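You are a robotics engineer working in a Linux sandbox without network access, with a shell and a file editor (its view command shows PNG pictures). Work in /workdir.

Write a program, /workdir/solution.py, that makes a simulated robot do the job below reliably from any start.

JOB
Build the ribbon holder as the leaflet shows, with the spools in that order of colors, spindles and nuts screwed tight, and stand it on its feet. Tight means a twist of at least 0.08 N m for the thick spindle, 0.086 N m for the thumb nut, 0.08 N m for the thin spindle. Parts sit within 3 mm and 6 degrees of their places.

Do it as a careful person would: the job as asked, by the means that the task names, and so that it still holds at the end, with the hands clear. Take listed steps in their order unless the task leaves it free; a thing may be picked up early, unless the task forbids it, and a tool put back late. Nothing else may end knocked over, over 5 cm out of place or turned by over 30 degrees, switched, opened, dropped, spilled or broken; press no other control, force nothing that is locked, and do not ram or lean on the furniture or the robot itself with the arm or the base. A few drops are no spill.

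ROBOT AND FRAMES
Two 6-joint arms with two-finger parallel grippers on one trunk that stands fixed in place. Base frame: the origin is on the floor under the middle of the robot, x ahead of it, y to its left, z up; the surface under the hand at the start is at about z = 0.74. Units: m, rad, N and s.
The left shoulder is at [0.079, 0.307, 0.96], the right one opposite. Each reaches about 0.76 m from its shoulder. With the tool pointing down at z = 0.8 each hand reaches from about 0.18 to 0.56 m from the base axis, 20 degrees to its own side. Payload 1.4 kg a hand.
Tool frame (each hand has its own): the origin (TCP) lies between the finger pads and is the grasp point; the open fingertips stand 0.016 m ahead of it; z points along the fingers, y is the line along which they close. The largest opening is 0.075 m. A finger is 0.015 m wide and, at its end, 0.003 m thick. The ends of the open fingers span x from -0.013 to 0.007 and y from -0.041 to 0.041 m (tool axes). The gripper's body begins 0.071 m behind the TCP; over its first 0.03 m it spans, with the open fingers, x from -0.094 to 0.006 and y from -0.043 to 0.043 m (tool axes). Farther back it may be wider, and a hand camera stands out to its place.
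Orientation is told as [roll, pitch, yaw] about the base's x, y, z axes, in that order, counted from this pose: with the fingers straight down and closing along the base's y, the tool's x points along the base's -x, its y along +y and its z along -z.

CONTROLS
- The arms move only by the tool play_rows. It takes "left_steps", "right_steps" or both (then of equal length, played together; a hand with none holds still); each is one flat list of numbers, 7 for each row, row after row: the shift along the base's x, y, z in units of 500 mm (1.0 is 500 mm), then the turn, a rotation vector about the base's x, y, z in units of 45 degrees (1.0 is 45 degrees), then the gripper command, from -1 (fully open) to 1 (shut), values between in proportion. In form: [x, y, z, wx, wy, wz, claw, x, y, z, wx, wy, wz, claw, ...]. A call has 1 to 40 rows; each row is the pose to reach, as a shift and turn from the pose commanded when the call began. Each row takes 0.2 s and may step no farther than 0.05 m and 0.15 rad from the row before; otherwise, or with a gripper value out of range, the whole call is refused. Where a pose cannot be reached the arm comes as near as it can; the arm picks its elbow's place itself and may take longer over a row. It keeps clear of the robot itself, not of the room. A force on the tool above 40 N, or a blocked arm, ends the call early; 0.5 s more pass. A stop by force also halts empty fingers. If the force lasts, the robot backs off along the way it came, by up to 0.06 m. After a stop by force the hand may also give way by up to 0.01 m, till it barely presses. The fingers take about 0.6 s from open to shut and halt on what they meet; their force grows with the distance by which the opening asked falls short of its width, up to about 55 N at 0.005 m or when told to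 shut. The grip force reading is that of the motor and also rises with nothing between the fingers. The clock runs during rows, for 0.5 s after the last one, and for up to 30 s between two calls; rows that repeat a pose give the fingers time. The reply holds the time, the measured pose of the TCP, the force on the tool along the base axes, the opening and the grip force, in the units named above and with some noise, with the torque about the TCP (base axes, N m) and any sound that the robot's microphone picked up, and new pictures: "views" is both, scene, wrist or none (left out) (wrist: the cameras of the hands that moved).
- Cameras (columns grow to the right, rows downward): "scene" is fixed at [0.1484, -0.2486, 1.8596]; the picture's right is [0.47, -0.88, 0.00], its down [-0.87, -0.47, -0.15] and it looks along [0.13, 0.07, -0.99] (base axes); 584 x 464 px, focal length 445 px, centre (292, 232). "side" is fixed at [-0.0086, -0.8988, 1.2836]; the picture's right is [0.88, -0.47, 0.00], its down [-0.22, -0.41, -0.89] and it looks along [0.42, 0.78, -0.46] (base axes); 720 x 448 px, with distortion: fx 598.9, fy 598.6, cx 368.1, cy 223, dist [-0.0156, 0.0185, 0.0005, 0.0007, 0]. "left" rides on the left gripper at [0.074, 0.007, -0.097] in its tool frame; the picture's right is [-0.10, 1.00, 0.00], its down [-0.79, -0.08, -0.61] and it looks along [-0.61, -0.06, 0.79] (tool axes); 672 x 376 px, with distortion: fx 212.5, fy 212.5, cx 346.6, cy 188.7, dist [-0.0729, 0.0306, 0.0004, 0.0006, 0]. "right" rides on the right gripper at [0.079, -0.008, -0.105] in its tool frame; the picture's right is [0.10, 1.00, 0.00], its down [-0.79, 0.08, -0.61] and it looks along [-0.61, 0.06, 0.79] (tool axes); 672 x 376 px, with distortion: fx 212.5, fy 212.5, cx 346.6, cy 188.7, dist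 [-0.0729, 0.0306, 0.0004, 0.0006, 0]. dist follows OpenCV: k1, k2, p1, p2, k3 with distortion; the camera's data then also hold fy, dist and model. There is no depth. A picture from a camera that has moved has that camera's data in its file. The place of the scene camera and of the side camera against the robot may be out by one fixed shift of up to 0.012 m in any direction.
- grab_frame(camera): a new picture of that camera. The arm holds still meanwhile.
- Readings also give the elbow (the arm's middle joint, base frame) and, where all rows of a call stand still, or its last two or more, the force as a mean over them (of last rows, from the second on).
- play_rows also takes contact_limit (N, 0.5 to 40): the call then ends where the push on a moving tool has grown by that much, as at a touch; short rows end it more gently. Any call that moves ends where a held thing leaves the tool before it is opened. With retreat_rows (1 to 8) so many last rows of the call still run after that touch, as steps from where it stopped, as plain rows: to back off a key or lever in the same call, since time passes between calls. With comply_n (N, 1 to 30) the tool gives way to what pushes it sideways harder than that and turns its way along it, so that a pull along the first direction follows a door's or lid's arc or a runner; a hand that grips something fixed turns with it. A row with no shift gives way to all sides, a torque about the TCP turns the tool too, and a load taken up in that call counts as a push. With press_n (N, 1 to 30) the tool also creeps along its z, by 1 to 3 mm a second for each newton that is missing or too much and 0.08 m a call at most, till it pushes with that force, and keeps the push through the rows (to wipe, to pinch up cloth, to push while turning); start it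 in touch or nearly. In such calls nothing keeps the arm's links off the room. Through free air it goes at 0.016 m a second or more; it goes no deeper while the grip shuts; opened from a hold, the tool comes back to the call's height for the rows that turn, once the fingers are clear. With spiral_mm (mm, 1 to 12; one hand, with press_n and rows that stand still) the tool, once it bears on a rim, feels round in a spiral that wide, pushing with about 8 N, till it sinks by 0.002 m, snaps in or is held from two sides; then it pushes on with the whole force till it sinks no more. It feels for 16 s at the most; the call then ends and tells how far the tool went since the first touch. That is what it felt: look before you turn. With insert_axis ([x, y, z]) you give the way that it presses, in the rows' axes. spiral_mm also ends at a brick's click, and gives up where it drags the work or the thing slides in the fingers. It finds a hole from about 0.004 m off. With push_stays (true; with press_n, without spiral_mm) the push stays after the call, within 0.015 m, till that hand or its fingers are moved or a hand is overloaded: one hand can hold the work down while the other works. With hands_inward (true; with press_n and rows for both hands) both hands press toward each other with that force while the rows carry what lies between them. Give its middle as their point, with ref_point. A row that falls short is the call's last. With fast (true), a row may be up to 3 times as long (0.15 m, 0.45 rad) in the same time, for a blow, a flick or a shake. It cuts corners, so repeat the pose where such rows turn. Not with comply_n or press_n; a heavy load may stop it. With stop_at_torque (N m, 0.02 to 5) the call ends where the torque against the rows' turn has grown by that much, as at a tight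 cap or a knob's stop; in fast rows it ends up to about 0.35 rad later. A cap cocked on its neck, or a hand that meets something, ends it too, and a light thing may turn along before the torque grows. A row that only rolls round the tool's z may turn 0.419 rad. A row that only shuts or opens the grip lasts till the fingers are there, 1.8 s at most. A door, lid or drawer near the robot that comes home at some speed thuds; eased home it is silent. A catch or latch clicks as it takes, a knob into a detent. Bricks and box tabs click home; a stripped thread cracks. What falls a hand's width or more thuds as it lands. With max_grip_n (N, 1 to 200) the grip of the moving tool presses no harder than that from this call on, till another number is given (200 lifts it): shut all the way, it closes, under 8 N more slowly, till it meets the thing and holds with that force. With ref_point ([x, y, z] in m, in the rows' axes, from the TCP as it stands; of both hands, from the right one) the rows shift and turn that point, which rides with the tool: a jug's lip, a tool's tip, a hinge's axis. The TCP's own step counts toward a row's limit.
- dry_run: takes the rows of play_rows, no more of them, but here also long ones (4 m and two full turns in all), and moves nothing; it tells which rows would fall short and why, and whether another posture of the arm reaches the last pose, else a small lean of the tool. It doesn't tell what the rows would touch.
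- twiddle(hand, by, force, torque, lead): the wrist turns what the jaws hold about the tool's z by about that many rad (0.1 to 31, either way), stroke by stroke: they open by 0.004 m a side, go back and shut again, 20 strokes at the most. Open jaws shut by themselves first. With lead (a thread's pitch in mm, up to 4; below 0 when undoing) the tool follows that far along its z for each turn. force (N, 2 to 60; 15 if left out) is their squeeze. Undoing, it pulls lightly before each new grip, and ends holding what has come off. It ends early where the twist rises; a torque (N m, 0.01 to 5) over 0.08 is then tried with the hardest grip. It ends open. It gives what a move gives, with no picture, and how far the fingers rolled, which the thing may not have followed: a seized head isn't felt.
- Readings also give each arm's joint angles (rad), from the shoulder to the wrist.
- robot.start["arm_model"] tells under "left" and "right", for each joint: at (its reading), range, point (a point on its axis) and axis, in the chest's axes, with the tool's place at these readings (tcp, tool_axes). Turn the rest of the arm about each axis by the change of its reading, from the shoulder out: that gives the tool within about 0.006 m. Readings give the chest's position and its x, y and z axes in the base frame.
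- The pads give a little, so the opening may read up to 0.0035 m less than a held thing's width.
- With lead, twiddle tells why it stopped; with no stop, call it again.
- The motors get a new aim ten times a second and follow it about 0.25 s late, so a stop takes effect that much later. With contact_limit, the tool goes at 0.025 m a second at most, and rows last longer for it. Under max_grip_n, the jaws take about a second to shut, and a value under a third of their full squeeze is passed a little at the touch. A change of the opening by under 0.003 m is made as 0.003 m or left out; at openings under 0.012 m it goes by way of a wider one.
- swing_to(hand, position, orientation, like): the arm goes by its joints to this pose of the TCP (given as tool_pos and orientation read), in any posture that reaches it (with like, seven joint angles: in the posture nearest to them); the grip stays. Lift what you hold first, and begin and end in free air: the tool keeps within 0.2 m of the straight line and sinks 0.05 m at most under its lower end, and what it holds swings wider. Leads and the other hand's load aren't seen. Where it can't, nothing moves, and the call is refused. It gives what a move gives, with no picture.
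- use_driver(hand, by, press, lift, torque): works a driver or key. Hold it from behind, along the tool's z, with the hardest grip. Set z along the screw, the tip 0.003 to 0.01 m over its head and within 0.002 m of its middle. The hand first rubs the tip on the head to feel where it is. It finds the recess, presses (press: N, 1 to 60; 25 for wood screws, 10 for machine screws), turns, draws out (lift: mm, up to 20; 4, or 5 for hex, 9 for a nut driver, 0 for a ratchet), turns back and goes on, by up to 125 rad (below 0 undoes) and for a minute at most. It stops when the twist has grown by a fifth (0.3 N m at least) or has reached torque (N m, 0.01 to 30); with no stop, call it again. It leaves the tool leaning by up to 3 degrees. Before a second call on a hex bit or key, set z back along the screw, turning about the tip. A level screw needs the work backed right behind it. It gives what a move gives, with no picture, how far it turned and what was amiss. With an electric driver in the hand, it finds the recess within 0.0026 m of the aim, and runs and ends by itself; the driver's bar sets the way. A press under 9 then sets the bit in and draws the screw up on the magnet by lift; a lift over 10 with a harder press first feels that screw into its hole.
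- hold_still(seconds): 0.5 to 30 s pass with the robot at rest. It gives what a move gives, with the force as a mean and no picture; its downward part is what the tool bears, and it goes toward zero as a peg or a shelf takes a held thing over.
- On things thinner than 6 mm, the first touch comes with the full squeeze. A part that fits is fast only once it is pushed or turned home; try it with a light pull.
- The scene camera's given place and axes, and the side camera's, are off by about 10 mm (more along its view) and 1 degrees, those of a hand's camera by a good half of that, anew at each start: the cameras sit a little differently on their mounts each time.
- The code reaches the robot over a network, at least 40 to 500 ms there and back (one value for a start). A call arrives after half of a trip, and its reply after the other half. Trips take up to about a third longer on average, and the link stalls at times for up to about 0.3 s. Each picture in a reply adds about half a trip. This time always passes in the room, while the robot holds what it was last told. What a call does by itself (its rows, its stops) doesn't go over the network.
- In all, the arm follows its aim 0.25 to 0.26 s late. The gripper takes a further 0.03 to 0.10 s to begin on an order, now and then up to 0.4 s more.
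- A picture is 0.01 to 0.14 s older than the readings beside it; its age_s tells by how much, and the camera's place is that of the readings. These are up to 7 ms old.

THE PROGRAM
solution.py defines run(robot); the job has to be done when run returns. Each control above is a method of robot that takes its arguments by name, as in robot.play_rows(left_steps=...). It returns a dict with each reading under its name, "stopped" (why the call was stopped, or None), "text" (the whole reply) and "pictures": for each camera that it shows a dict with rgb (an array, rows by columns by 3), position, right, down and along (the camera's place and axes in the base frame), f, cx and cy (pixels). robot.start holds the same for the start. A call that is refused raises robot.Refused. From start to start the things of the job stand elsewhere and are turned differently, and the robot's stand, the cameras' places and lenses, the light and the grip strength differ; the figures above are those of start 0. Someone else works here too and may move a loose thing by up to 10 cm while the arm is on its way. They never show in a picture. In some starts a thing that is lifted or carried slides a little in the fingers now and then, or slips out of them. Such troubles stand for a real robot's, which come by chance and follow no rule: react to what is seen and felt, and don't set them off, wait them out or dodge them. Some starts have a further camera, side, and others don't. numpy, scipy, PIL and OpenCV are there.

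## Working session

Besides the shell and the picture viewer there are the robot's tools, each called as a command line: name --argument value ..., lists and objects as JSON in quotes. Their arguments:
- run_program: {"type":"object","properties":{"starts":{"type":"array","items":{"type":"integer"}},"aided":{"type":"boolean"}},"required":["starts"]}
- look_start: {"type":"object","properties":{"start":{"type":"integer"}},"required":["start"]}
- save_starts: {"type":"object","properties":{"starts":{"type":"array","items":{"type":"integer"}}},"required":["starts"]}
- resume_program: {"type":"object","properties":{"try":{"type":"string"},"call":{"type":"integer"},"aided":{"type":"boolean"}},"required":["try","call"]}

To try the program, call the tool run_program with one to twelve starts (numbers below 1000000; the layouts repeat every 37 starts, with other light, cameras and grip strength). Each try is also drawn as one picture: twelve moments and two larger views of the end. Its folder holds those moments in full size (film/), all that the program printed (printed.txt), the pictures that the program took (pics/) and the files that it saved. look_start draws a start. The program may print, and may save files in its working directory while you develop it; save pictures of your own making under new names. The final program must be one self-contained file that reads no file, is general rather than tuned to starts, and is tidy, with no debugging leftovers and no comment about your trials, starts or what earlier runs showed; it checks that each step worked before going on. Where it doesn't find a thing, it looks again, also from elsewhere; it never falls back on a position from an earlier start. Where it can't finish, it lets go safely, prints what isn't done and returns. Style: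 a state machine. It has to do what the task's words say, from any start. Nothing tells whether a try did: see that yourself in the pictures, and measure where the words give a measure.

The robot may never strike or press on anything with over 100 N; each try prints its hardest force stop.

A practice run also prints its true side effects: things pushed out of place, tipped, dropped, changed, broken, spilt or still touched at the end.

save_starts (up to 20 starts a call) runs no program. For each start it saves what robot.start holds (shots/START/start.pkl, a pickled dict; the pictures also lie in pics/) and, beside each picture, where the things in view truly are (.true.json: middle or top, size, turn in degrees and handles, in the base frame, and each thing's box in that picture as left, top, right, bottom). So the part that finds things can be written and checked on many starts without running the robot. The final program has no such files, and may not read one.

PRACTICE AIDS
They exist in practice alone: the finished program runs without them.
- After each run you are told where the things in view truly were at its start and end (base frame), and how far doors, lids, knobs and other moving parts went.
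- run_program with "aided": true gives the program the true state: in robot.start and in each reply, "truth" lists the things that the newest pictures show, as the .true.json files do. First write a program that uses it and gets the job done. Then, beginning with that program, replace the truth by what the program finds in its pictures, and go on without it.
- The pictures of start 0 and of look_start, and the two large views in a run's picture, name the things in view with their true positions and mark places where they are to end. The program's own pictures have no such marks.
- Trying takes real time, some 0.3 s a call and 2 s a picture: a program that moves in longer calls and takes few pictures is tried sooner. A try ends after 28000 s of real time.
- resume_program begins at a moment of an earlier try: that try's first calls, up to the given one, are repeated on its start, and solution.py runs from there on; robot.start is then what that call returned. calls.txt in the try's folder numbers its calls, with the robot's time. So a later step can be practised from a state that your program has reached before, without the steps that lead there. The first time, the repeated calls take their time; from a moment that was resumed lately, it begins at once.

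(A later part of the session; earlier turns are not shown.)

```bash
cd /workdir; cat src/p7_survey.py src/p8a_planning.py; cat dev/show.py dev/off.py dev/harness.py dev/y1.py
```

```text
# ---------------------------------------------------------------------------
# Finding things
# ---------------------------------------------------------------------------

# Postures of the right arm, high over the table, from which to look first.
LOOKOUTS = np.array([
    (-0.75, 0.1, 1.8, 1.4, 0.1, -0.7), (-0.35, 0.45, 1.35, 1.45, 0.0, -1.2),
    (-0.1, -0.25, 2.0, 1.4, 0.0, 0.0), (0.15, 0.55, 1.2, 1.45, 0.15, 1.4),
    (0.45, 0.0, 1.85, 1.4, -0.15, 0.2), (0.6, 0.5, 1.15, 1.45, 0.0, -0.9),
    (0.95, 0.3, 1.5, 1.4, 0.0, 0.2)])
MIRROR = {"right": np.ones(6), "left": np.array([-1, 1, 1, 1, -1, -1])}
# How far a pose may be off, in three shifts and three turns.
LYING = (0.01, 0.01, 0.001, 0.005, 0.005, 0.1)
LYING_NEAR = (0.01, 0.01, 0.002, 0.015, 0.015, 0.1)
STANDING = (0.01, 0.01, 0.0004, 0.1, 0.1, 0.0)
IN_SLOT = (0.01, 0.01, 0.002, 0.01, 0.05, 0.05)
IN_HAND = (0.002, 0.001, 0.002, 0.015, 0.03, 0.02)
PANEL_MARKS = {"panel 1": (-0.035, -0.07, 0), "panel 2": (-0.035, 0.07, 0), "panel 3": (0.035, 0, 0)}
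# The plain panel in its rack, in the board's frame.
RACKED = Pose((0.011, -0.3, 0.045), [(0, 0, 1), (0, -1, 0), (1, 0, 0)])


def nearest_views(views, thing, pose, count):
    """The views that show most of a thing, from closest by."""
    def worth(view):
        return len(view.outline(thing, pose)[0]) / np.linalg.norm(view.camera.p - pose.p)
    return sorted(views, key=worth)[-count:]


def pin_down(thing, views, start, reach, spread, others=(), yaws=(0.0,)):
    """A thing's pose within some reach of a guess, and the share of its edges met."""
    starts = [start.turned(about(2, yaw)) for yaw in yaws]
    pose, _ = search(thing, views, starts, grid(max(0.0015, reach / 20), reach, reach), others)
    pose, met, count = fit(thing, views, pose, spread, others)
    return pose, met * min(1.0, count / 24)


def find_flat_panel(panel, views):
    warmth = warmth_map(views, [BOARD + PANEL]).clip(0, 0.6)
    best = (0.0, None)
    for guess, _ in itertools.islice(footprints(
            warmth, panel.solids, -PANEL / 2, np.radians(np.arange(0, 360, 6))), 3):
        guess = guess.shifted((BOARD + PANEL) * UP)
        near = nearest_views(views, panel, guess, 3)
        for half_turn in (0, math.pi):
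            pose, met = pin_down(panel, near, guess.turned(about(2, half_turn)), 0.012, LYING)
            best = max(best, (met, pose), key=lambda pair: pair[0])
    return best[1] if best[0] > 0.4 else None


def find_board(views):
    """The board's pose, from the wood that stands in its racks and from its edges."""
    warmth = warmth_map(views, BOARD + np.array([0.04, 0.06, 0.08])).clip(0, 0.4)
    stock = [solid for name, y in RACK_Y.items() for solid in rod_solids(name, (RACK_X, y))]
    stock.append(Solid(RACKED(make_panel("plain panel").solids[0].corners)))
    board = Thing("board", make_board(None).solids)
    best = (0.0, None)
    for guess, _ in itertools.islice(footprints(
            warmth, stock, 0.06, np.radians(np.arange(-15, 16, 3))), 3):
        starts = [guess.shifted(BOARD * UP).turned(about(2, yaw), guess((-0.06, -0.3, 0)))
                  for yaw in np.radians(np.arange(-4, 4.1, 1))]
        pose, _ = search(board, views, starts, grid(0.004, 0.016, 0.024))
        pose, met, _ = fit(board, views, pose, LYING, reaches=(5, 3, 2, 1.5))
        best = max(best, (met, pose), key=lambda pair: pair[0])
        if met > 0.4:
            break
    return best[1] if best[0] > 0.2 else None


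def find_nuts(views, scene):
    """Poses of what looks like a thumb nut and is nothing else that is known."""
    known = [thing for thing in scene.standing() if thing.name not in NUTS]
    warmth = warmth_map(views, [BOARD + 0.011], known).clip(0.5, 1.3)
    found = []
    for pose, contrast in footprints(warmth, [Cylinder(0.012, -1e-3, 1e-3)], 0, [0.0], 0.009):
        pose = pose.shifted((BOARD + NUT_HEIGHT) * UP)
        on_table = (np.abs(scene.board.pose.inverse()(pose.p)[:2]) < BOARD_HALF + (0.04, 0.1)).all()
        apart = all(solid.distance(thing.pose.inverse()(pose.p - 0.008 * UP)) > 0.008
                    for thing in known for solid in thing.solids)
        if contrast > 0.2 and on_table and apart:
            found.append(pose)
    return found


def mark_spools(view):
    view.marks.update({name: view.camera.inverse() @ pose
                       for name, pose in spot_spools(view).items()})


def mark_panel(view, panel, others):
    """Notes where a picture has the threaded panel, if it shows it well."""
    if np.linalg.norm(view.camera.p - panel.pose.p) > 0.45:
        return
    pose, _ = search(panel, [view], [panel.pose], grid(0.002, 0.02, 0.02), others)
    pose, met, count = fit(panel, [view], pose, (0.01,) * 3 + (0.03,) * 3, others)
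    if met > 0.7 and count > 110:
        view.marks.update({name: view.camera.inverse() @ pose @ Pose(point)
                           for name, point in PANEL_MARKS.items()})


def postures_facing(arm, points):
    """Yields many postures over the table, with the camera's distance to the points it shows."""
    low, high = (-1.0, 0.0, 0.7, -0.7, -0.5, -1.9), (1.2, 1.2, 1.9, 0.25, 0.5, 1.9)
    postures = np.random.default_rng(0).uniform(low, high, (12000, 6)) * MIRROR[arm.hand]
    postures[:, 3] += math.pi - postures[:, 1] - postures[:, 2]
    (*_, tcps), axes = chain(arm.hand, postures + joint_errors(arm.errors, postures))
    local = arm.mount.inverse()(np.einsum("nji,nmj->nmi", axes, points - tcps[:, None]))
    x, y, z = np.moveaxis(local, -1, 0)
    shown = (np.abs(x) < 1.2 * z) & (-0.7 * z < y) & (y < 0.4 * np.abs(x) - 0.2 * z)
    for joints, distances in zip(postures, np.where(shown, np.linalg.norm(local, axis=2), np.inf)):
        if np.isfinite(distances).any() and joint_room(joints) > 0.02:
            yield joints, distances


def varied_postures(scene, arm, landmarks, count, used):
    """Postures, as unlike each other and those used as may be, that show landmarks from near by."""
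    choices = []
    for joints, distances in itertools.islice(postures_facing(arm, landmarks), 1500):
        if (np.isfinite(distances).sum() >= 3 and 0.82 < arm.true_pose(joints).p[2] < 0.96
                and scene.clearance(arm, joints) > 0.04):
            choices.append((joints, np.linalg.norm(1 / np.maximum(distances, 0.22))))
    chosen = []
    while choices and len(chosen) < count:
        chosen.append(max(choices, key=lambda choice: choice[1] * min(
            [2.0] + [np.linalg.norm((choice[0] - joints) * (1.5, 2, 2, 2, 2, 0.6))
                     for joints in used + chosen]))[0])
    return sorted(chosen, key=lambda joints: joints[5])

# ---------------------------------------------------------------------------
# Planning of grasps and places
# ---------------------------------------------------------------------------

YAWS = np.radians(np.arange(0, 360, 15))
# Leans of the hand on a round part: forward to reach far, backward to work near the body.
SMALL_LEAN = (0.0, 0.13, 0.26)
FORWARD_LEAN = (*SMALL_LEAN, 0.39, 0.5, 0.6)
ANY_LEAN = (*FORWARD_LEAN, 0.75, 0.9, -0.13, -0.26, -0.39, -0.5, -0.6, -0.75, -0.9)
PAD = np.array([-0.003, 0.0, 0.009])
FINGER_ROOM = 0.009
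Stance = collections.namedtuple("Stance", "cost pose held")


def in_fingers(tips, lean=0.0):
    """Pose in the tool's frame of a round thing, with the fingertips at a level of it."""
    axes = (about(1, -lean) @ TOOL_DOWN).T
    return Pose(PAD - (tips + 0.007 * math.cos(lean) + 0.01 * abs(math.sin(lean))) * axes[:, 2], axes)


def way_in(pose):
    return [pose.backed(distance) for distance in (0, 0.025, 0.055)]


def best_stance(scene, arm, target, helds, opening, way=way_in, but=(), yaws=YAWS):
    """The best tool pose that has a round thing, held in one of some ways, at a target.

    `way` gives for a tool pose all those that have to be in reach and clear.
    Near the base and near the vertical the arm is at its most exact.
    """
    options = []
    for held, yaw in itertools.product(helds, yaws):
        pose = target @ Pose(R=about(2, yaw)) @ held.inverse()
        if joint_room(inverse(arm.hand, pose)) < -0.1:
            continue
        stations = np.array([arm.solve(station) for station in way(pose)])
        room = joint_room(stations)
        if room > 0.0:
            hub = span(pose(-HUB_TO_TCP) - ROOT[arm.hand])
            cost = (2 * max(0.0, hub - 0.4) + 0.5 * angle_between(pose.axis, -UP)
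                    + 0.3 * angle_between(pose.axis, -target.axis) + max(0.0, 0.12 - room)
                    + 0.01 * abs(stations[0, 5] - arm.joints[5]))
            options.append((Stance(cost, pose, held), stations))
    best, but = None, [*but, *scene.arms]
    touched = [thing for thing in scene.things.values() if thing.pose is target]
    for stance, stations in sorted(options, key=lambda option: option[0].cost):
        if best and best.cost < stance.cost:
            break
        if all(scene.clearance(arm, joints, opening, but) > 0.0015 for joints in stations):
            gap = min(scene.clearance(arm, joints, opening, [ROOM, scene.board, *touched, *but])
                      for joints in stations)
            stance = stance._replace(cost=stance.cost + 25 * max(0.0, 0.012 - gap))
            if (not best or stance.cost < best.cost) and all(
                    scene.allows(arm, joints) for joints in (stations[0], stations[-1])):
                best = stance
    return best


def grasp_for(scene, arm, thing, leans):
    """How an arm can take a round thing, if it can."""
    tilted = angle_between(thing.pose.axis, UP) > 0.1
    helds = [in_fingers(thing.tips + rise, lean)
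             for rise in ((0, 0.003) if tilted else (0,)) for lean in leans]
    return best_stance(scene, arm, thing.pose, helds, min(WIDEST, thing.width + 2 * FINGER_ROOM))


def orbit(arm, target, held, first, last, step):
    """Tool poses that turn a held thing on the spot, from one roll of the wrist to another."""
    def turned(yaw):
        return target @ Pose(R=about(2, yaw)) @ held.inverse()

    ends = []
    for roll in (first, last):
        yaw = 0.0
        for _ in range(4):
            yaw += wrap(arm.solve(turned(yaw))[5] - roll)
        ends.append(yaw)
    swing = first - last + wrap(ends[1] - ends[0] - (first - last))
    return [turned(ends[0] + part) for part in np.linspace(0, swing, 1 + math.ceil(abs(swing) / step))]


def gap_to(thing, points):
    """How near some points come to a thing."""
    local = thing.pose.inverse()(points)
    return min(solid.distance(local).min() for solid in thing.all_solids)


RIM = np.vstack([segment((*start, -0.005), (*end, -0.005), 0.012)[:, :3] for start, end
                 in zip(panel_outline(), np.roll(panel_outline(), -1, axis=0))]
                + [[(x, y, -0.005) for x, y in panel_outline()]])
HOLES = np.array([(*HOLE[name], 0) for name in ("thick", "thin")])


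def track(start, goal, step=0.01):
    """Poses of the holder as it slides from one place to another."""
    length = max(span(goal.p - start.p), 0.12 * abs(wrap(goal.yaw - start.yaw)))
    return [start.toward(goal, part) for part in np.linspace(0, 1, 2 + int(length / step))]


def crowds(places, thing, start, goal):
    """At which places a loose part would be in the holder's way, or too near its goal to be taken."""
    swept = np.vstack([pose(RIM) for pose in track(start, goal, 0.02)])
    return ((cdist(places[:, :2], swept[:, :2]).min(1) < thing.width / 2 + 0.02)
            | (cdist(places[:, :2], goal(RIM)[:, :2]).min(1) < 0.058))


def plan_slide(scene, holder, unfitness, yaws):
    """The best place for the holder, and the loose parts that lie in its way there."""
    here = settled(holder.pose)
    loose = [thing for thing in scene.standing() if thing.name in LOOSE]
    fixed = [scene.racks, *scene.standing(holder, *loose)]
    least_gap = min([0.012] + [gap_to(thing, here(RIM)) - 0.003 for thing in fixed])
    moves = sorted((0.12 + span(shift) + 0.04 * abs(yaw), yaw, *shift)
                   for shift in grid(0.015, 0.24, 0.3) for yaw in yaws)
    best = (unfitness(here), None, [])
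    for effort, yaw, *shift in moves:
        if effort > best[0]:
            break
        goal = here.shifted(shift).turned(about(2, yaw))
        supported = scene.on_board(goal(RIM), -0.045) and scene.on_board(goal(HOLES), 0.012)
        cost = effort + unfitness(goal) if supported else math.inf
        cost += 0.15 * (cost < best[0] and not scene.on_board(goal(RIM), -0.018))
        if cost < best[0]:
            swept = np.vstack([pose(RIM) for pose in track(here, goal, 0.02)])
            if min(gap_to(thing, swept) for thing in fixed) > least_gap:
                in_way = [thing for thing in loose if crowds(thing.pose.p[None], thing, here, goal)[0]]
                best = min(best, (cost + 0.12 * len(in_way), goal, in_way), key=lambda b: b[0])
    if best[0] == math.inf:
        raise Trouble("there is no place on the board at which the holder can be worked on")
    return best[1:]


def free_places(scene, arm, holder_goal=None):
    """Level poses on the board for an arm's load, those handiest for the right arm first."""
    thing = arm.load
    places = scene.board.pose(grid(0.015, *(BOARD_HALF - thing.width / 2 - 0.012)))
    cost = 0.3 * cdist([thing.pose.p[:2]], places[:, :2])[0] + 3 * np.maximum(0, 0.29 - places[:, 0])
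    for hand, reach, weight in (("right", 0.44, 3), ("right", 0.53, 10),
                                (arm.hand, 0.46 - 0.16 * arm.held.axis[0], 3)):
        cost += weight * np.maximum(0, cdist([ROOT[hand][:2]], places[:, :2])[0] - reach)
    for other in [scene.racks, *scene.standing(thing)]:
        local = other.pose.inverse()(places + 0.008 * UP)
        gaps = np.min([solid.distance(local) for solid in other.all_solids], 0) - thing.width / 2
        if other.name in LOOSE:
            gaps = cdist([other.pose.p[:2]], places[:, :2])[0] - (other.width + thing.width) / 2
        cost += np.where(gaps < 0.018, np.inf, 4 * np.maximum(0, 0.045 - gaps))
    here = scene.things[HOLDER].pose
    for shift in 0.01 * grid(1, 1, 1):
        cost[crowds(places + shift, thing, here, holder_goal or here)] = np.inf
    return [Pose((*places[index, :2], BOARD + thing.height))
            for index in np.argsort(cost) if np.isfinite(cost[index])]


ON_FEET = Pose((0, 0, 0.045), about(1, -math.pi / 2))


def settled(pose):
    """The holder at rest on the board near a pose: lying on its threaded panel, or on its feet."""
    rest = Pose((0, 0, PANEL)) if pose.axis[2] > 0.7 else ON_FEET
    return Pose((*pose.p[:2], BOARD), about(2, bearing(pose.R[:, 1]) - math.pi / 2)) @ rest


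def plan_standing(scene, arm):
    """The tool pose, not far off, that stands the holder in an arm's hand on its feet."""
    feet = [(-0.045, y, z) for y in (-0.088, 0.088) for z in (-PANEL, BODY + PANEL)]
    options = []
    for place, yaw in itertools.product(scene.board.pose(grid(0.02, *BOARD_HALF)), YAWS):
        stand = Pose(place, about(2, yaw)) @ ON_FEET
        if span(place - arm.pose.p) < 0.3 and scene.on_board(stand(feet), 0.015):
            pose = stand @ arm.held.inverse()
            joints, hub = inverse(arm.hand, pose), span(pose(-HUB_TO_TCP) - ROOT[arm.hand])
            if joint_room(joints) > 0.15:
                options.append((np.linalg.norm(joints - arm.joints) + 10 * max(0.0, hub - 0.42), pose))
    for _, pose in sorted(options, key=lambda option: option[0]):
        if scene.clearance(arm, arm.solve(pose.shifted(0.012 * UP))) > 0.009:
            return pose
    raise Trouble("there is no place to stand the holder")
import sys,re
# compact view of notes: show.py run [from [to]] [-a]
a=[x for x in sys.argv[1:] if x!='-a'];lo=int(a[1]) if len(a)>1 else 0;hi=int(a[2]) if len(a)>2 else 1e9;n=0;st=''
for l in open(f'/workdir/runs/{a[0]}/notes.txt'):
    m=re.search(r'^\W*\[(\d+)\]|=== call (\d+)',l)
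    if m: n=int(m[1] or m[2])
    if '===' in l: st=l.split('NEXT')[1].split()[0]
    if not lo<=n<=hi or "['taken']" in l: continue
    if st=='tighten' and '-a' not in sys.argv and '===' not in l and 'stroke True' not in l and '!!!' not in l and 'False [' not in l[:40].replace('stroke',''): continue
    l=re.sub(r'\s+',' ',l).replace('[ ','[').replace('threaded panel','H').replace(' cpu','c')
    print(l[:190])
import os; os.environ['OPENBLAS_NUM_THREADS']='1'
import glob,pickle,time,sys
for f in sorted(glob.glob('/workdir/src/p*.py')): exec(compile(open(f).read(),f,'exec'))
_h=open('/workdir/dev/harness.py').read();exec(_h[:_h.index('def truths(')])
from montage import montage
def readlog(path):
    f=open(path if path.endswith('pkl') else f'/workdir/runs/{path}/log.pkl','rb');L=[]
    while True:
        try: L.append(pickle.load(f))
        except (EOFError,pickle.UnpicklingError): return L
def base_of(run):
    l=open(f'/workdir/runs/{run}/notes.txt').readline().split()
    return (int(l[2]) if len(l)>2 else int(os.path.basename(l[1])[:4]),l[1]) if l and l[0]=='RESUMED' else (0,None)
_LOGS={}
def at(run,call,after=False):
    """job of the checkpoint before (or after) a call, and that call's view"""
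    if run not in _LOGS: _LOGS.clear();_LOGS[run]=readlog(run)
    L=_LOGS[run];base,src=base_of(run);cks=([src] if src else [])+sorted(glob.glob(f'/workdir/runs/{run}/ck/*.pkl'))
    num=lambda c:int(os.path.basename(c)[:4]);before=[c for c in cks if num(c)<call]
    job=rebuild(pickle.load(open([c for c in cks if num(c)>=call][0] if after or not before else before[-1],'rb')))
    for n,k,r in L[:call-base+1]:
        if 'left_tool_pos' in r: job.link.reply=r
    V=[View(a,r['pictures'][a.hand]) for a in job.arms if a.hand in(r.get('pictures') or {})]
    for v in V: v.truth=r.get('truth')
    return job,(V[-1] if V else None)
def draw(view,items,zoom=2,others=(),crop=None):
    im=cv2.resize((255*(view.rgb[...,::-1]/255.)**0.75).astype(np.uint8),None,fx=zoom,fy=zoom,interpolation=cv2.INTER_CUBIC);U=[]
    for th,pose in items:
        pts,n,s=view.outline(th,pose,[o for o in others if o is not th])
        if not len(pts): continue
        px=view.project(pts);off,st=view.edge_offsets(px,n,s,1.5)
        for u,o,w in zip(px,off,st):
            U.append(u);c=(0,255,0) if abs(o)<0.8 and w>4.9 else (255,120,0) if w<=4.9 else (0,0,255)
            cv2.circle(im,tuple(np.round(((u+0.5)*zoom-0.5)*16).astype(int)),16,c,-1,cv2.LINE_AA,4)
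    if crop and U:
        c=((np.min(U,0)+np.max(U,0))/2*zoom).astype(int);im=np.pad(im,((crop,crop),(crop,crop),(0,0)))[c[1]+crop//2:c[1]+crop//2+crop,c[0]+crop//2:c[0]+crop//2+crop]
    return im
def plot(series,w=430,h=330):
    im=np.full((h,w,3),255,np.uint8);X=np.concatenate([s[0] for s in series]);Y=np.concatenate([s[1] for s in series])
    f=lambda x,y:(int(30+(x-X.min())/np.ptp(X)*(w-40)),int(h-15-(y-Y.min())/np.ptp(Y)*(h-35)))
    for (x,y),c in zip(series,[(255,0,0),(0,0,255),(150,150,150),(0,160,0)]):
        P=[f(a,b) for a,b in zip(x,y)]
        for a,b in zip(P,P[1:]): cv2.line(im,a,b,c,1);cv2.circle(im,b,2,c,-1)
    cv2.putText(im,'x %.1f..%.1f y %.1f..%.1f'%(X.min(),X.max(),Y.min(),Y.max()),(40,14),0,0.45,(0,0,0),1);return im

# ---- dev harness ----
import pickle as _pk, time as _time, os as _os, sys as _sys, traceback as _tb, glob as _glob
np.set_printoptions(suppress=True, linewidth=220, precision=4)
class Recorder:
    def __init__(s, robot):
        s._r = robot; s.start = robot.start; s.Refused = robot.Refused; s.n = 0
        s._f = open('log.pkl', 'wb'); s._dump('start', {}, robot.start); s.last_truth = robot.start.get('truth')
    def _dump(s, name, k, r):
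        _pk.dump((name, k, r), s._f); s._f.flush()
    def __getattr__(s, name):
        if name.startswith('_'): raise AttributeError(name)
        def f(**k):
            s.n += 1
            try: r = getattr(s._r, name)(**k)
            except s.Refused as e:
                s._dump(name, k, {'refused': str(e)}); raise
            s._dump(name, k, r); s.last_truth = r.get('truth') or s.last_truth
            e = extra(r) if name != 'dry_run' else None
            if e and _J: log('   [%d] SAYS' % _J[0].callno(), e)
            return r
        return f
_LOGF = []; _J = []
def log(*a):
    if not _LOGF: _LOGF.append(open('notes.txt', 'w'))
    print(*a, file=_LOGF[0], flush=True)
def mm(v): return np.round(np.asarray(v) * 1000, 1)
def deg(v): return np.round(np.degrees(v), 1)
def extra(r):
    keys = ('time_s', 'left', 'right_', 'chest', 'right joints')
    return [l[:200] for l in r['text'].split('\n') if l and not l.startswith(keys) and not any(w in l for w in _DULL)]
_DULL = ('rows played', 'Picture', 'picture')
Job.callno = lambda s: getattr(s, '_base', 0) + s.link.robot.n
def _key(r): return '%07.1f_%.3f_%.3f' % (r['time_s'], r['right_tool_pos'][0], r['left_tool_pos'][1])
def _P(p): return None if p is None else (p.p, p.R)
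def snapshot(job):
    return dict(n=job.callno(), state=job.state, to_do=list(job.to_do), more={k: getattr(job, k) for k in ('tight', 'failed')}, reply={k: v for k, v in job.link.reply.items() if k != 'pictures'},
        board=_P(job.scene.board.pose), things={n: _P(t.pose) for n, t in job.things.items()},
        arms=[dict(errors=a.errors, mount=_P(a.mount), given=_P(a.given_mount), aim=_P(a.aim), known=a.aim_known, claw=a.claw, load=a.load and a.load.name, held=_P(a.held), origin=_P(a.origin)) for a in job.arms])
def checkpoint(job, tag=''):
    _os.makedirs('ck', exist_ok=True); d = snapshot(job)
    _pk.dump(d, open('ck/%04d_%s_%s.pkl' % (d['n'], job.state, _key(d['reply'])), 'wb'))
    log('=== call', d['n'], 'time', d['reply']['time_s'], 'cpu %.0f' % _time.process_time(), 'NEXT', job.state, job.to_do[:1])
def make_part(n):
    return make_spool(n, SPOOLS[n][1]) if n in SPOOLS else make_nut(n) if n in NUTS else make_rod(n) if n in HOLE else make_panel(n)
class _Stub:
    def __init__(s, r): s.start = dict(r, pictures={h: dict(right=(1,0,0), down=(0,1,0), along=(0,0,1), position=(0,0,0)) for h in ('left', 'right')})
def rebuild(d):
    Q = lambda x: None if x is None else Pose(*x)
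    job = Job(_Stub(d['reply'])); job._base = d['n']; job.state = d['state']; job.to_do = list(d['to_do'])
    job.scene.board = make_board(Q(d['board'])); job.__dict__.update(d.get('more', {}))
    for n, p in d['things'].items(): job.things[n] = make_part(n); job.things[n].pose = Q(p)
    for n in ORDER:
        if n not in job.to_do: mount(job.holder, make_part(n), SEATS[n])
    for a, e in zip(job.arms, d['arms']):
        a.errors, a.mount, a.given_mount, a.aim, a.aim_known, a.claw, a.held = e['errors'], Q(e['mount']), Q(e['given']), Q(e['aim']), e['known'], e['claw'], Q(e['held'])
        a.origin = Q(e.get('origin'))
        a.load = job.things[e['load']] if e['load'] else None
    return job
def restore(robot):
    if robot.start.get('time_s') == 0: job = Job(robot)
    else:
        found = sorted(_glob.glob('/workdir/runs/*/ck/*_%s.pkl' % _key(robot.start)))
        path, n = (found[-1], None) if found else open('/workdir/dev/resume.txt').read().split()
        job = rebuild(_pk.load(open(path, 'rb'))); job.link.robot = robot; job.link.reply = robot.start
        if n:
            job._base = int(n)
            for a in job.arms: a.lose_aim(); a.claw = 1.0 if a.reading('grasp_force') > 8 else 1 - 2 * min(a.opening, WIDEST) / WIDEST
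        log('RESUMED', path, job._base)
    _J[:] = [job]; return job
def truths(job, names=None):
    out = []
    for t in job.link.robot.last_truth or []:
        if not names or any(n in t['name'] for n in names): out.append('%s %s y%s t%s' % (t['name'][:9], np.round(np.array(t['centre']) * 1000).astype(int), t['yaw'], t.get('tilt')))
    return ' | '.join(out)
def pstr(p): return '%s yaw %.1f tilt %s' % (mm(p.p), deg(p.yaw), deg(turn_vector(turn_between(UP * np.sign(p.axis[2] + 1e-9), p.axis)))[:2])
def state(job, arm, tag, names=None):
    r = job.link.reply
    log('  [%d]' % job.callno(), tag, 't', r['time_s'], pstr(arm.pose), 'roll', deg(arm.joints[5]), 'aim-p', mm(arm.aim.p - read_pose(r, arm.hand).p), 'open', mm(arm.opening), 'F', arm.reading('wrist_force'), 'Mz', arm.reading('moment')[2])
    if names:
        if 'truth' not in r: job.link.robot.grab_frame(camera=arm.hand)
        log('       ', truths(job, names))
def _after(cls, name, fn):
    old = getattr(cls, name)
    def new(s, *a, **k):
        out = old(s, *a, **k); fn(s, out, *a, **k); return out
    setattr(cls, name, new)
def _tn(n): return ['spool'] if n in SPOOLS else ['nut'] if n in NUTS else [n[:5]]
def _near(job, thing):
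    T = [t for t in job.link.robot.last_truth or [] if _tn(thing.name)[0] in t['name']]
    if not T: return ''
    t = min(T, key=lambda t: span(np.array(t['centre']) - thing.pose.p)); return 'TRUE %s y%s t%s' % (np.round(np.array(t['centre']) * 1000).astype(int), t['yaw'], t.get('tilt'))
_MET = []
_fit0 = fit
def fit(*a, **k):
    out = _fit0(*a, **k); _MET.append('%.2f/%d' % out[1:]); return out
def _met():
    s = ' '.join(_MET[-3:]); _MET.clear(); return s
_after(Eyes, 'locate', lambda s, o, t, v: log('  [%d] locate' % _J[0].callno(), v.arm.hand[0], t.name, o, pstr(t.pose), '' if t.name in SPOOLS else _met(), _near(_J[0], t)))
_after(Eyes, 'gauge', lambda s, o, a, v: log('  [%d] gauge' % _J[0].callno(), a.load.name, mm(a.held.p), 'axis', a.held.axis, _met()))
_after(Eyes, 'watch', lambda s, o, a, v: log('  [%d] watch' % _J[0].callno(), pstr(o), 'held', mm(a.held.p), _met(), truths(_J[0], ['panel'])))
_after(Eyes, 'height_over', lambda s, o, t, *a: log('  [%d] height' % _J[0].callno(), t.name, None if o is None else mm(o), _met()))
_after(Eyes, 'lift_of_holder', lambda s, o, *r: log('  [%d] lift' % _J[0].callno(), o and mm(o), _met()))
_after(Job, 'complain', lambda s, o, t: log('!!! [%d] TROUBLE' % s.callno(), s.state, s.to_do[:1], t))
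_after(Hands, 'sink', lambda s, o, t, d: log('  [%d] sink' % _J[0].callno(), mm(o), mm(s.right.pose.p - t.p)))
_cal0 = calibrate
def calibrate(*a):
    o = _cal0(*a); log('calibrated miss %.2f' % o[1], len(o[0]), [np.round(x.errors[0], 3).tolist() for x in a[0]]); return o
_after(Arm, 'grip', lambda s, o, t, f: state(_J[0], s, 'grip ' + s.hand[0] + ' ' + t.name))
_after(Arm, 'let_go', lambda s, o, r: state(_J[0], s, 'let go'))
_after(Arm, 'settle', lambda s, o, g, *a: log('  [%d] settled' % _J[0].callno(), mm(s.pose.p - g.p), deg(turn_vector(s.pose.R @ g.R.T))))
_after(Hands, 'stroke', lambda s, o, *a, **k: state(_J[0], s.right, 'stroke %s' % o))
_after(Hands, 'ease', lambda s, o, *a, **k: k and log('       ', truths(_J[0], ['thread', _J[0].to_do[0][:4].strip()])))
_after(Hands, 'drag', lambda s, o, a, t, g, *k: log('  [%d] dragged' % _J[0].callno(), t.name, pstr(g), 'guess', pstr(t.pose)))
_after(Hands, 'lead', lambda s, o, a, t, g, *k: log('  [%d] led to' % _J[0].callno(), pstr(g), 'guess', pstr(s.holder.pose)))
def drive(job, until=lambda job: False):
    while job.state != 'done' and not until(job):
        if hasattr(job, 'step'): job.step()
        else: job.state = getattr(job, job.state)()
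        if job.scene.board: checkpoint(job)
def run(robot):
    try: experiment(Recorder(robot))
    except Exception as e:
        log(_tb.format_exc()); print('EXC', repr(e)[:200])
def experiment(robot):
    drive(restore(robot))
```

```bash
cd /workdir; cat src/p1_geometry.py src/p5_calibration.py; ls runs/033_start37 runs/033_start37/film | head -40; df -h /workdir | tail -1
```

```text
"""Builds the ribbon holder of the leaflet with two arms and their hand cameras.

The arms' readings are some degrees off, so the program first calibrates each
arm from its own pictures of the spools. Every part is then located again
just before it is handled, measured in the fingers, and checked once it is in
place. The steps of the job are the states of the machine in class Job.
"""

import collections
import functools
import heapq
import itertools
import math

import cv2
import numpy as np
from scipy.spatial import ConvexHull
from scipy.spatial.distance import cdist
from scipy.spatial.transform import Rotation

# ---------------------------------------------------------------------------
# Geometry
# ---------------------------------------------------------------------------

UP = np.array([0.0, 0.0, 1.0])
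TOOL_DOWN = np.diag([-1.0, 1.0, -1.0])


class Trouble(Exception):
    """A step did not come out as it should."""


def unit(vector):
    vector = np.asarray(vector, float)
    return vector / (np.linalg.norm(vector, axis=-1, keepdims=True) + 1e-12)


def span(vector):
    """Length of a vector's horizontal part."""
    return math.hypot(vector[0], vector[1])


def wrap(angle):
    return (angle + math.pi) % (2 * math.pi) - math.pi


def heading(angle):
    return np.array([math.cos(angle), math.sin(angle), 0.0])


def bearing(vector):
    return math.atan2(vector[1], vector[0])


def angle_between(first, second):
    return math.acos(float(np.clip(unit(first) @ unit(second), -1, 1)))


def turn(vector):
    """Rotation matrix of a rotation vector."""
    return cv2.Rodrigues(np.asarray(vector, float))[0]


def turn_vector(matrix):
    return Rotation.from_matrix(matrix).as_rotvec()


def turn_between(first, second):
    """The least rotation that takes one direction to another."""
    return turn(unit(np.cross(first, second)) * angle_between(first, second))


def about(axis, angles):
    """Rotation matrices about a coordinate axis, for an array of angles."""
    angles = np.asarray(angles, float)
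    i, j = (axis + 1) % 3, (axis + 2) % 3
    out = np.zeros(angles.shape + (3, 3))
    out[..., axis, axis] = 1
    out[..., i, i] = out[..., j, j] = np.cos(angles)
    out[..., j, i] = np.sin(angles)
    out[..., i, j] = -out[..., j, i]
    return out


class Pose:
    """A rigid frame: its origin p and its axes, the columns of R."""

    def __init__(self, p=(0, 0, 0), R=None):
        self.p = np.array(p, float)
        self.R = np.eye(3) if R is None else np.array(R, float)

    def __call__(self, points):
        return np.asarray(points, float) @ self.R.T + self.p

    def __matmul__(self, other):
        return Pose(self(other.p), self.R @ other.R)

    def inverse(self):
        return Pose(-self.R.T @ self.p, self.R.T)

    def shifted(self, shift):
        return Pose(self.p + shift, self.R)

    def turned(self, rotation, centre=None):
        centre = self.p if centre is None else centre
        return Pose(centre + rotation @ (self.p - centre), rotation @ self.R)

    def backed(self, distance):
        return self.shifted(-distance * self.axis)

    def toward(self, other, part):
        rotation = turn(part * turn_vector(other.R @ self.R.T))
        return Pose(self.p + part * (other.p - self.p), rotation @ self.R)

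    @property
    def axis(self):
        return self.R[:, 2]

    @property
    def yaw(self):
        return bearing(self.R[:, 0])


# ---------------------------------------------------------------------------
# Kinematics. Joints: base, shoulder, elbow, wrist pitch, wrist yaw, roll.
# ---------------------------------------------------------------------------

ROOT = {"left": np.array([0.06, 0.3, 0.96]), "right": np.array([0.06, -0.3, 0.96])}
SHOULDER_OUT, UPPER_ARM, WRIST_LINK = 0.02, 0.264, 0.074
FOREARM, FOREARM_BEND = math.hypot(0.245, 0.06), math.atan2(0.06, 0.245)
HUB_TO_TCP = np.array([0.044, 0.0, 0.1663])
LOWEST_JOINTS = np.array([-2.2, -1.0, 0.55, -1.48, -1.48, -2.0])
HIGHEST_JOINTS = np.array([2.2, 2.0, 2.7, 1.48, 1.48, 2.0])


def chain(hand, joints):
    """Shoulder, elbow, wrist, hub and TCP, and the tool's axes, for joint vectors."""
    base, shoulder, elbow, wrist, yaw, roll = np.moveaxis(np.asarray(joints, float), -1, 0)
    plane = about(2, base)
    pitch = shoulder + elbow + wrist
    points = [ROOT[hand] + SHOULDER_OUT * plane[..., 0]]
    for length, slope in ((UPPER_ARM, shoulder),
                          (FOREARM, shoulder + elbow - FOREARM_BEND), (WRIST_LINK, pitch)):
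        points.append(points[-1] + length * (plane @ about(1, slope))[..., 2])
    axes = plane @ about(1, pitch - math.pi) @ about(0, -yaw) @ TOOL_DOWN @ about(2, roll)
    points.append(points[-1] + axes @ HUB_TO_TCP)
    return points, axes


def forward(hand, joints):
    points, axes = chain(hand, joints)
    return Pose(points[-1], axes)


def inverse(hand, pose):
    """Joint vector for a tool pose; beyond reach the elbow comes out straight."""
    x, y, z = pose.p - pose.R @ HUB_TO_TCP - ROOT[hand]
    base = math.atan2(y, x)
    axes = about(2, -base) @ pose.R
    yaw = -math.asin(min(1.0, max(-1.0, axes[1, 2])))
    pitch = math.atan2(-axes[0, 2], -axes[2, 2]) + math.pi
    rest = (about(1, pitch - math.pi) @ about(0, -yaw) @ TOOL_DOWN).T @ axes
    out = math.hypot(x, y) - SHOULDER_OUT - WRIST_LINK * math.sin(pitch)
    up = z - WRIST_LINK * math.cos(pitch)
    cosine = (out * out + up * up - UPPER_ARM ** 2 - FOREARM ** 2) / (2 * UPPER_ARM * FOREARM)
    bend = math.acos(min(1.0, max(-1.0, cosine)))
    shoulder = math.atan2(out, up) - math.atan2(
        FOREARM * math.sin(bend), UPPER_ARM + FOREARM * math.cos(bend))
    elbow = bend + FOREARM_BEND
    return np.array([base, shoulder, elbow, pitch - shoulder - elbow, yaw,
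                     math.atan2(rest[1, 0], rest[0, 0])])


def joint_room(joints):
    """How far the joint nearest to an end of its working range is from it."""
    return float(np.min(np.minimum(joints - LOWEST_JOINTS, HIGHEST_JOINTS - joints)))


def gravity_load(joints):
    """Rough torque of the arm's own weight on each joint."""
    points, axes = chain("right", joints)
    plane = about(2, joints[..., 0])
    yaw_axis = (plane @ about(1, joints[..., 1:4].sum(-1)))[..., 0]
    masses = [(mass, (near + far) / 2)
              for mass, near, far in zip((1.2, 1.0, 0.65), points, points[1:])]
    masses.append((0.9, points[3] + 0.035 * axes[..., 2]))
    load = np.zeros(joints.shape)
    for joint, axis in enumerate((plane[..., 1],) * 3 + (yaw_axis,), 1):
        for mass, centre in masses[joint - 1:]:
            lever = centre - points[joint - 1]
            load[..., joint] += 9.81 * mass * (
                lever[..., 0] * axis[..., 1] - lever[..., 1] * axis[..., 0])
    return load


def joint_errors(errors, joints):
    """True minus read joint angles: an offset, sag under load, and play."""
    offset, sag, play = errors
    load = gravity_load(joints + offset)
    return offset + sag * load + play * np.tanh(load / 0.1)


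def read_pose(reply, hand):
    axes = Rotation.from_euler("xyz", reply[hand + "_orientation"]).as_matrix() @ TOOL_DOWN
    return Pose(reply[hand + "_tool_pos"], axes)

# ---------------------------------------------------------------------------
# Calibration of the arms and their cameras
# ---------------------------------------------------------------------------

FINGERTIPS = np.array([(0.005, -0.0385, 0.015), (0.005, 0.0385, 0.015)])
# Expected size of an arm's unknowns: joint offsets, sag, play, camera shift and turn.
DOUBTS = np.array([[0.04] * 6, [0, 0.003, 0.003, 0.006, 0.006, 0], [0, 0, 0, 0.006, 0.006, 0],
                   [0.01] * 3 + [0.012] * 3])


def fingertip_rays(views):
    """Directions of the open fingertips, which stay sharp in the mean of many pictures."""
    view, zoom, half = views[0], 4, 30
    mean = np.mean([np.log(v.rgb.mean(2, dtype=np.float32) + 10) for v in views], 0)
    tips = []
    for column, row in view.project(view.tool(FINGERTIPS)).round().astype(int):
        window = cv2.resize(mean[row - half:row + half, column - half:column + half], None,
                            fx=zoom, fy=zoom, interpolation=cv2.INTER_CUBIC)
        dark = window < (np.percentile(window, 3) + np.median(window)) / 2
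        _, labels, stats, _ = cv2.connectedComponentsWithStats(dark.astype(np.uint8))
        finger = labels == 1 + stats[1:, cv2.CC_STAT_AREA].argmax()
        top = finger.any(1).argmax()
        middle = np.nonzero(finger[top:top + zoom])[1].mean()
        tips.append((np.array([middle, top - 0.5]) + 0.5) / zoom - 0.5 + (column - half, row - half))
    return view.rays(tips)


def gather_sightings(views):
    """Each landmark's likeliest pose, and the sightings that agree with it."""
    poses, sightings = {}, []
    for name in sorted({name for view in views for name in view.marks}):
        seen = [(view, view.camera @ view.marks[name]) for view in views if name in view.marks]
        places = np.array([pose.p for _, pose in seen])
        ranges = np.array([np.linalg.norm(view.marks[name].p) for view, _ in seen])
        agree = np.linalg.norm(places[:, None] - places, axis=2) < 0.02 + 0.08 * ranges
        members = np.nonzero(agree[(agree @ ranges ** -2).argmax()])[0]
        poses[name] = seen[members[ranges[members].argmin()]][1]
        sightings += [(seen[i][0], name) for i in members]
    return poses, sightings


def calibrate(arms, views):
    """Adjusts arms, cameras and landmarks until all sightings agree.

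    The landmarks are the spools and points of the threaded panel. Returns
    their poses and the median miss in pixels.
    """
    poses, sightings = gather_sightings(views)
    if not poses:
        raise Trouble("no spool is to be seen")
    names = list(poses)
    heights = np.array([BOARD + (SPOOLS[name][1][4] if name in SPOOLS else PANEL) for name in names])
    free = DOUBTS > 0
    size = int(free.sum())
    data = []
    for arm in arms:
        mine = [(view, name) for view, name in sightings if view.arm is arm]
        data.append((np.reshape([view.joints for view, _ in mine], (-1, 6)),
                     np.array([names.index(name) for _, name in mine], int),
                     np.reshape([view.marks[name].p for view, name in mine], (-1, 3)),
                     fingertip_rays([view for view in views if view.arm is arm])))

    def unpack(x, index):
        values = np.zeros(DOUBTS.shape)
        values[free] = x[index * size:(index + 1) * size] * DOUBTS[free]
        return values[:3], nudged(arms[index].given_mount, values[3], np.eye(3))

    def misses(x):
        places = x[2 * size:].reshape(-1, 3) / 100
        rows = []
        for index, (joints, which, seen, tips) in enumerate(data):
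            errors, mount = unpack(x, index)
            points, axes = chain(arms[index].hand, joints + joint_errors(errors, joints))
            local = mount.inverse()(np.einsum("nji,nj->ni", axes, places[which] - points[-1]))
            ranges = np.linalg.norm(local, axis=1) / np.linalg.norm(seen, axis=1)
            rows.append(np.column_stack([400 * (unit(local) - unit(seen)), 20 * (ranges - 1)]))
            rows.append(np.pad(800 * (unit(mount.inverse()(FINGERTIPS)) - tips), ((0, 0), (0, 1))))
        rows.append(np.pad((places[:, 2] - heights)[:, None] / 0.0005, ((0, 0), (0, 3))))
        return np.vstack(rows)

    x = np.concatenate([np.zeros(2 * size)] + [100 * poses[name].p for name in names])
    prior = np.diag((np.arange(len(x)) < 2 * size) + 1e-4)
    for scale in (30, 15, 8, 4, 2, 2, 2, 2):
        miss = misses(x)
        slopes = np.array([(misses(x + 1e-4 * e) - miss).ravel() for e in np.eye(len(x))]) / 1e-4
        trust = np.repeat(1 / (1 + (miss ** 2).sum(1) / scale ** 2), 4)
        x = x - np.linalg.solve((slopes * trust) @ slopes.T + prior,
                                (slopes * trust) @ miss.ravel() + (prior > 1) @ x)
    for index, arm in enumerate(arms):
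        arm.errors, arm.mount = unpack(x, index)
    for view in views:
        view.place()
    poses = gather_sightings(views)[0]
    for name, place in zip(names, x[2 * size:].reshape(-1, 3) / 100):
        poses[name].p = place
    return poses, float(np.median(np.linalg.norm(misses(x)[:, :3], axis=1))) / 2
runs/033_start37:
calls.txt
ck
film
film.png
log.pkl
notes.txt
pics
printed.txt
solution.py

runs/033_start37/film:
00_0s.png
01_49s.png
02_98s.png
03_173s.png
04_293s.png
05_458s.png
06_740s.png
07_914s.png
08_1128s.png
09_1392s.png
10_1717s.png
11_2024s.png
/dev/vda        252G  5.3G   76G   7% /
```

```bash
cd /workdir; for s in 37 38 39 40 42 44 45 47 55 59 62 69; do echo "== $s $(grep '===' runs/033_start$s/notes.txt | tail -1)"; grep '!!!' runs/033_start$s/notes.txt | sed 's/!!! //; s/TROUBLE //' | awk '{k=$0; sub(/^\[[0-9]+\] /,"",k); if(k!=p){print substr($0,1,140)} p=k}'; done
```

```text
== 37 === call 761 time 2024.4 cpu 136 NEXT done []
[738] stand_up [] the holder is not to be seen from the side
== 38 === call 698 time 1985.8 cpu 123 NEXT done ['plain panel']
[374] take_part ['blue'] the fingers missed the blue
[529] take_panel ['plain panel'] the right arm was stopped: stopped in row 5 (right hand): the held thing left the tool; the commanded pose 
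[544] take_panel ['plain panel'] play_rows was refused: row 1 steps farther than a row can; nothing moved
== 39 === call 793 time 2128.0 cpu 124 NEXT done []
== 40 === call 365 time 1051.5 cpu 80 NEXT done ['pink']
[329] slip_on ['pink'] the pink is not to be seen in the fingers
== 42 === call 1413 time 4260.4 cpu 365 NEXT done ['orange']
[305] slip_on ['pink'] the pink is not to be seen in the fingers
[366] check_part ['orange'] the orange is not at its place
[460] take_part ['orange'] the orange is not where it seemed to be
== 44 === call 1062 time 2553.6 cpu 186 NEXT done []
[314] take_part ['pink'] the right arm was stopped: stopped in row 9 (right hand): the force on the tool passed its limit at 40 N (the readi
[535] take_part ['red'] the fingers missed the red
[719] lay_on ['plain panel'] the plain panel didn't go into its place
[1021] stand_up [] the holder is not to be seen from the side
== 45 === call 798 time 2178.2 cpu 138 NEXT done ['nut 2']
[220] start_thread ['thin'] the thin is not to be seen in the fingers
[222] try_thread ['thin'] the thread of the thin didn't take
[342] slip_on ['pink'] play_rows was refused: row 1 steps farther than a row can; nothing moved
[768] start_thread ['nut 2'] the nut 2 is not to be seen in the fingers
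[770] try_thread ['nut 2'] the thread of the nut 2 didn't take
[773] start_thread ['nut 2'] the nut 2 is not to be seen in the fingers
[775] try_thread ['nut 2'] the thread of the nut 2 didn't take
[778] start_thread ['nut 2'] the nut 2 is not to be seen in the fingers
[780] try_thread ['nut 2'] the thread of the nut 2 didn't take
[783] start_thread ['nut 2'] the nut 2 is not to be seen in the fingers
[785] try_thread ['nut 2'] the thread of the nut 2 didn't take
[788] start_thread ['nut 2'] the nut 2 is not to be seen in the fingers
[790] try_thread ['nut 2'] the thread of the nut 2 didn't take
[793] start_thread ['nut 2'] the nut 2 is not to be seen in the fingers
== 47 === call 363 time 988.6 cpu 75 NEXT done ['pink']
[328] slip_on ['pink'] the pink is not to be seen in the fingers
== 55 === call 926 time 2448.2 cpu 162 NEXT done ['plain panel']
[103] try_thread ['thick'] the thread of the thick didn't take
[672] take_part ['green'] the left arm was stopped: stopped in row 6 (left hand): the held thing left the tool; the commanded pose is now th
[717] place_holder ['plain panel'] the left arm was stopped: stopped in row 5 (left hand): the held thing left the tool; the commanded pose 
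[734] place_holder ['plain panel'] the fingers missed the nut 1
[823] lay_on ['plain panel'] the plain panel didn't go into its place
[877] lay_on ['plain panel'] the plain panel is not to be seen in the fingers
== 59 === call 1150 time 3118.6 cpu 136 NEXT done []
[607] lay_on ['plain panel'] the plain panel didn't go into its place
== 62 === call 987 time 2772.2 cpu 250 NEXT done []
[605] lay_on ['plain panel'] the plain panel didn't go into its place
[898] stand_up [] the holder is not to be seen from the side
== 69 === call 662 time 1353.5 cpu 90 NEXT done ['purple']
[92] try_thread ['thick'] the thread of the thick didn't take
[479] take_part ['purple'] the fingers missed the purple
```

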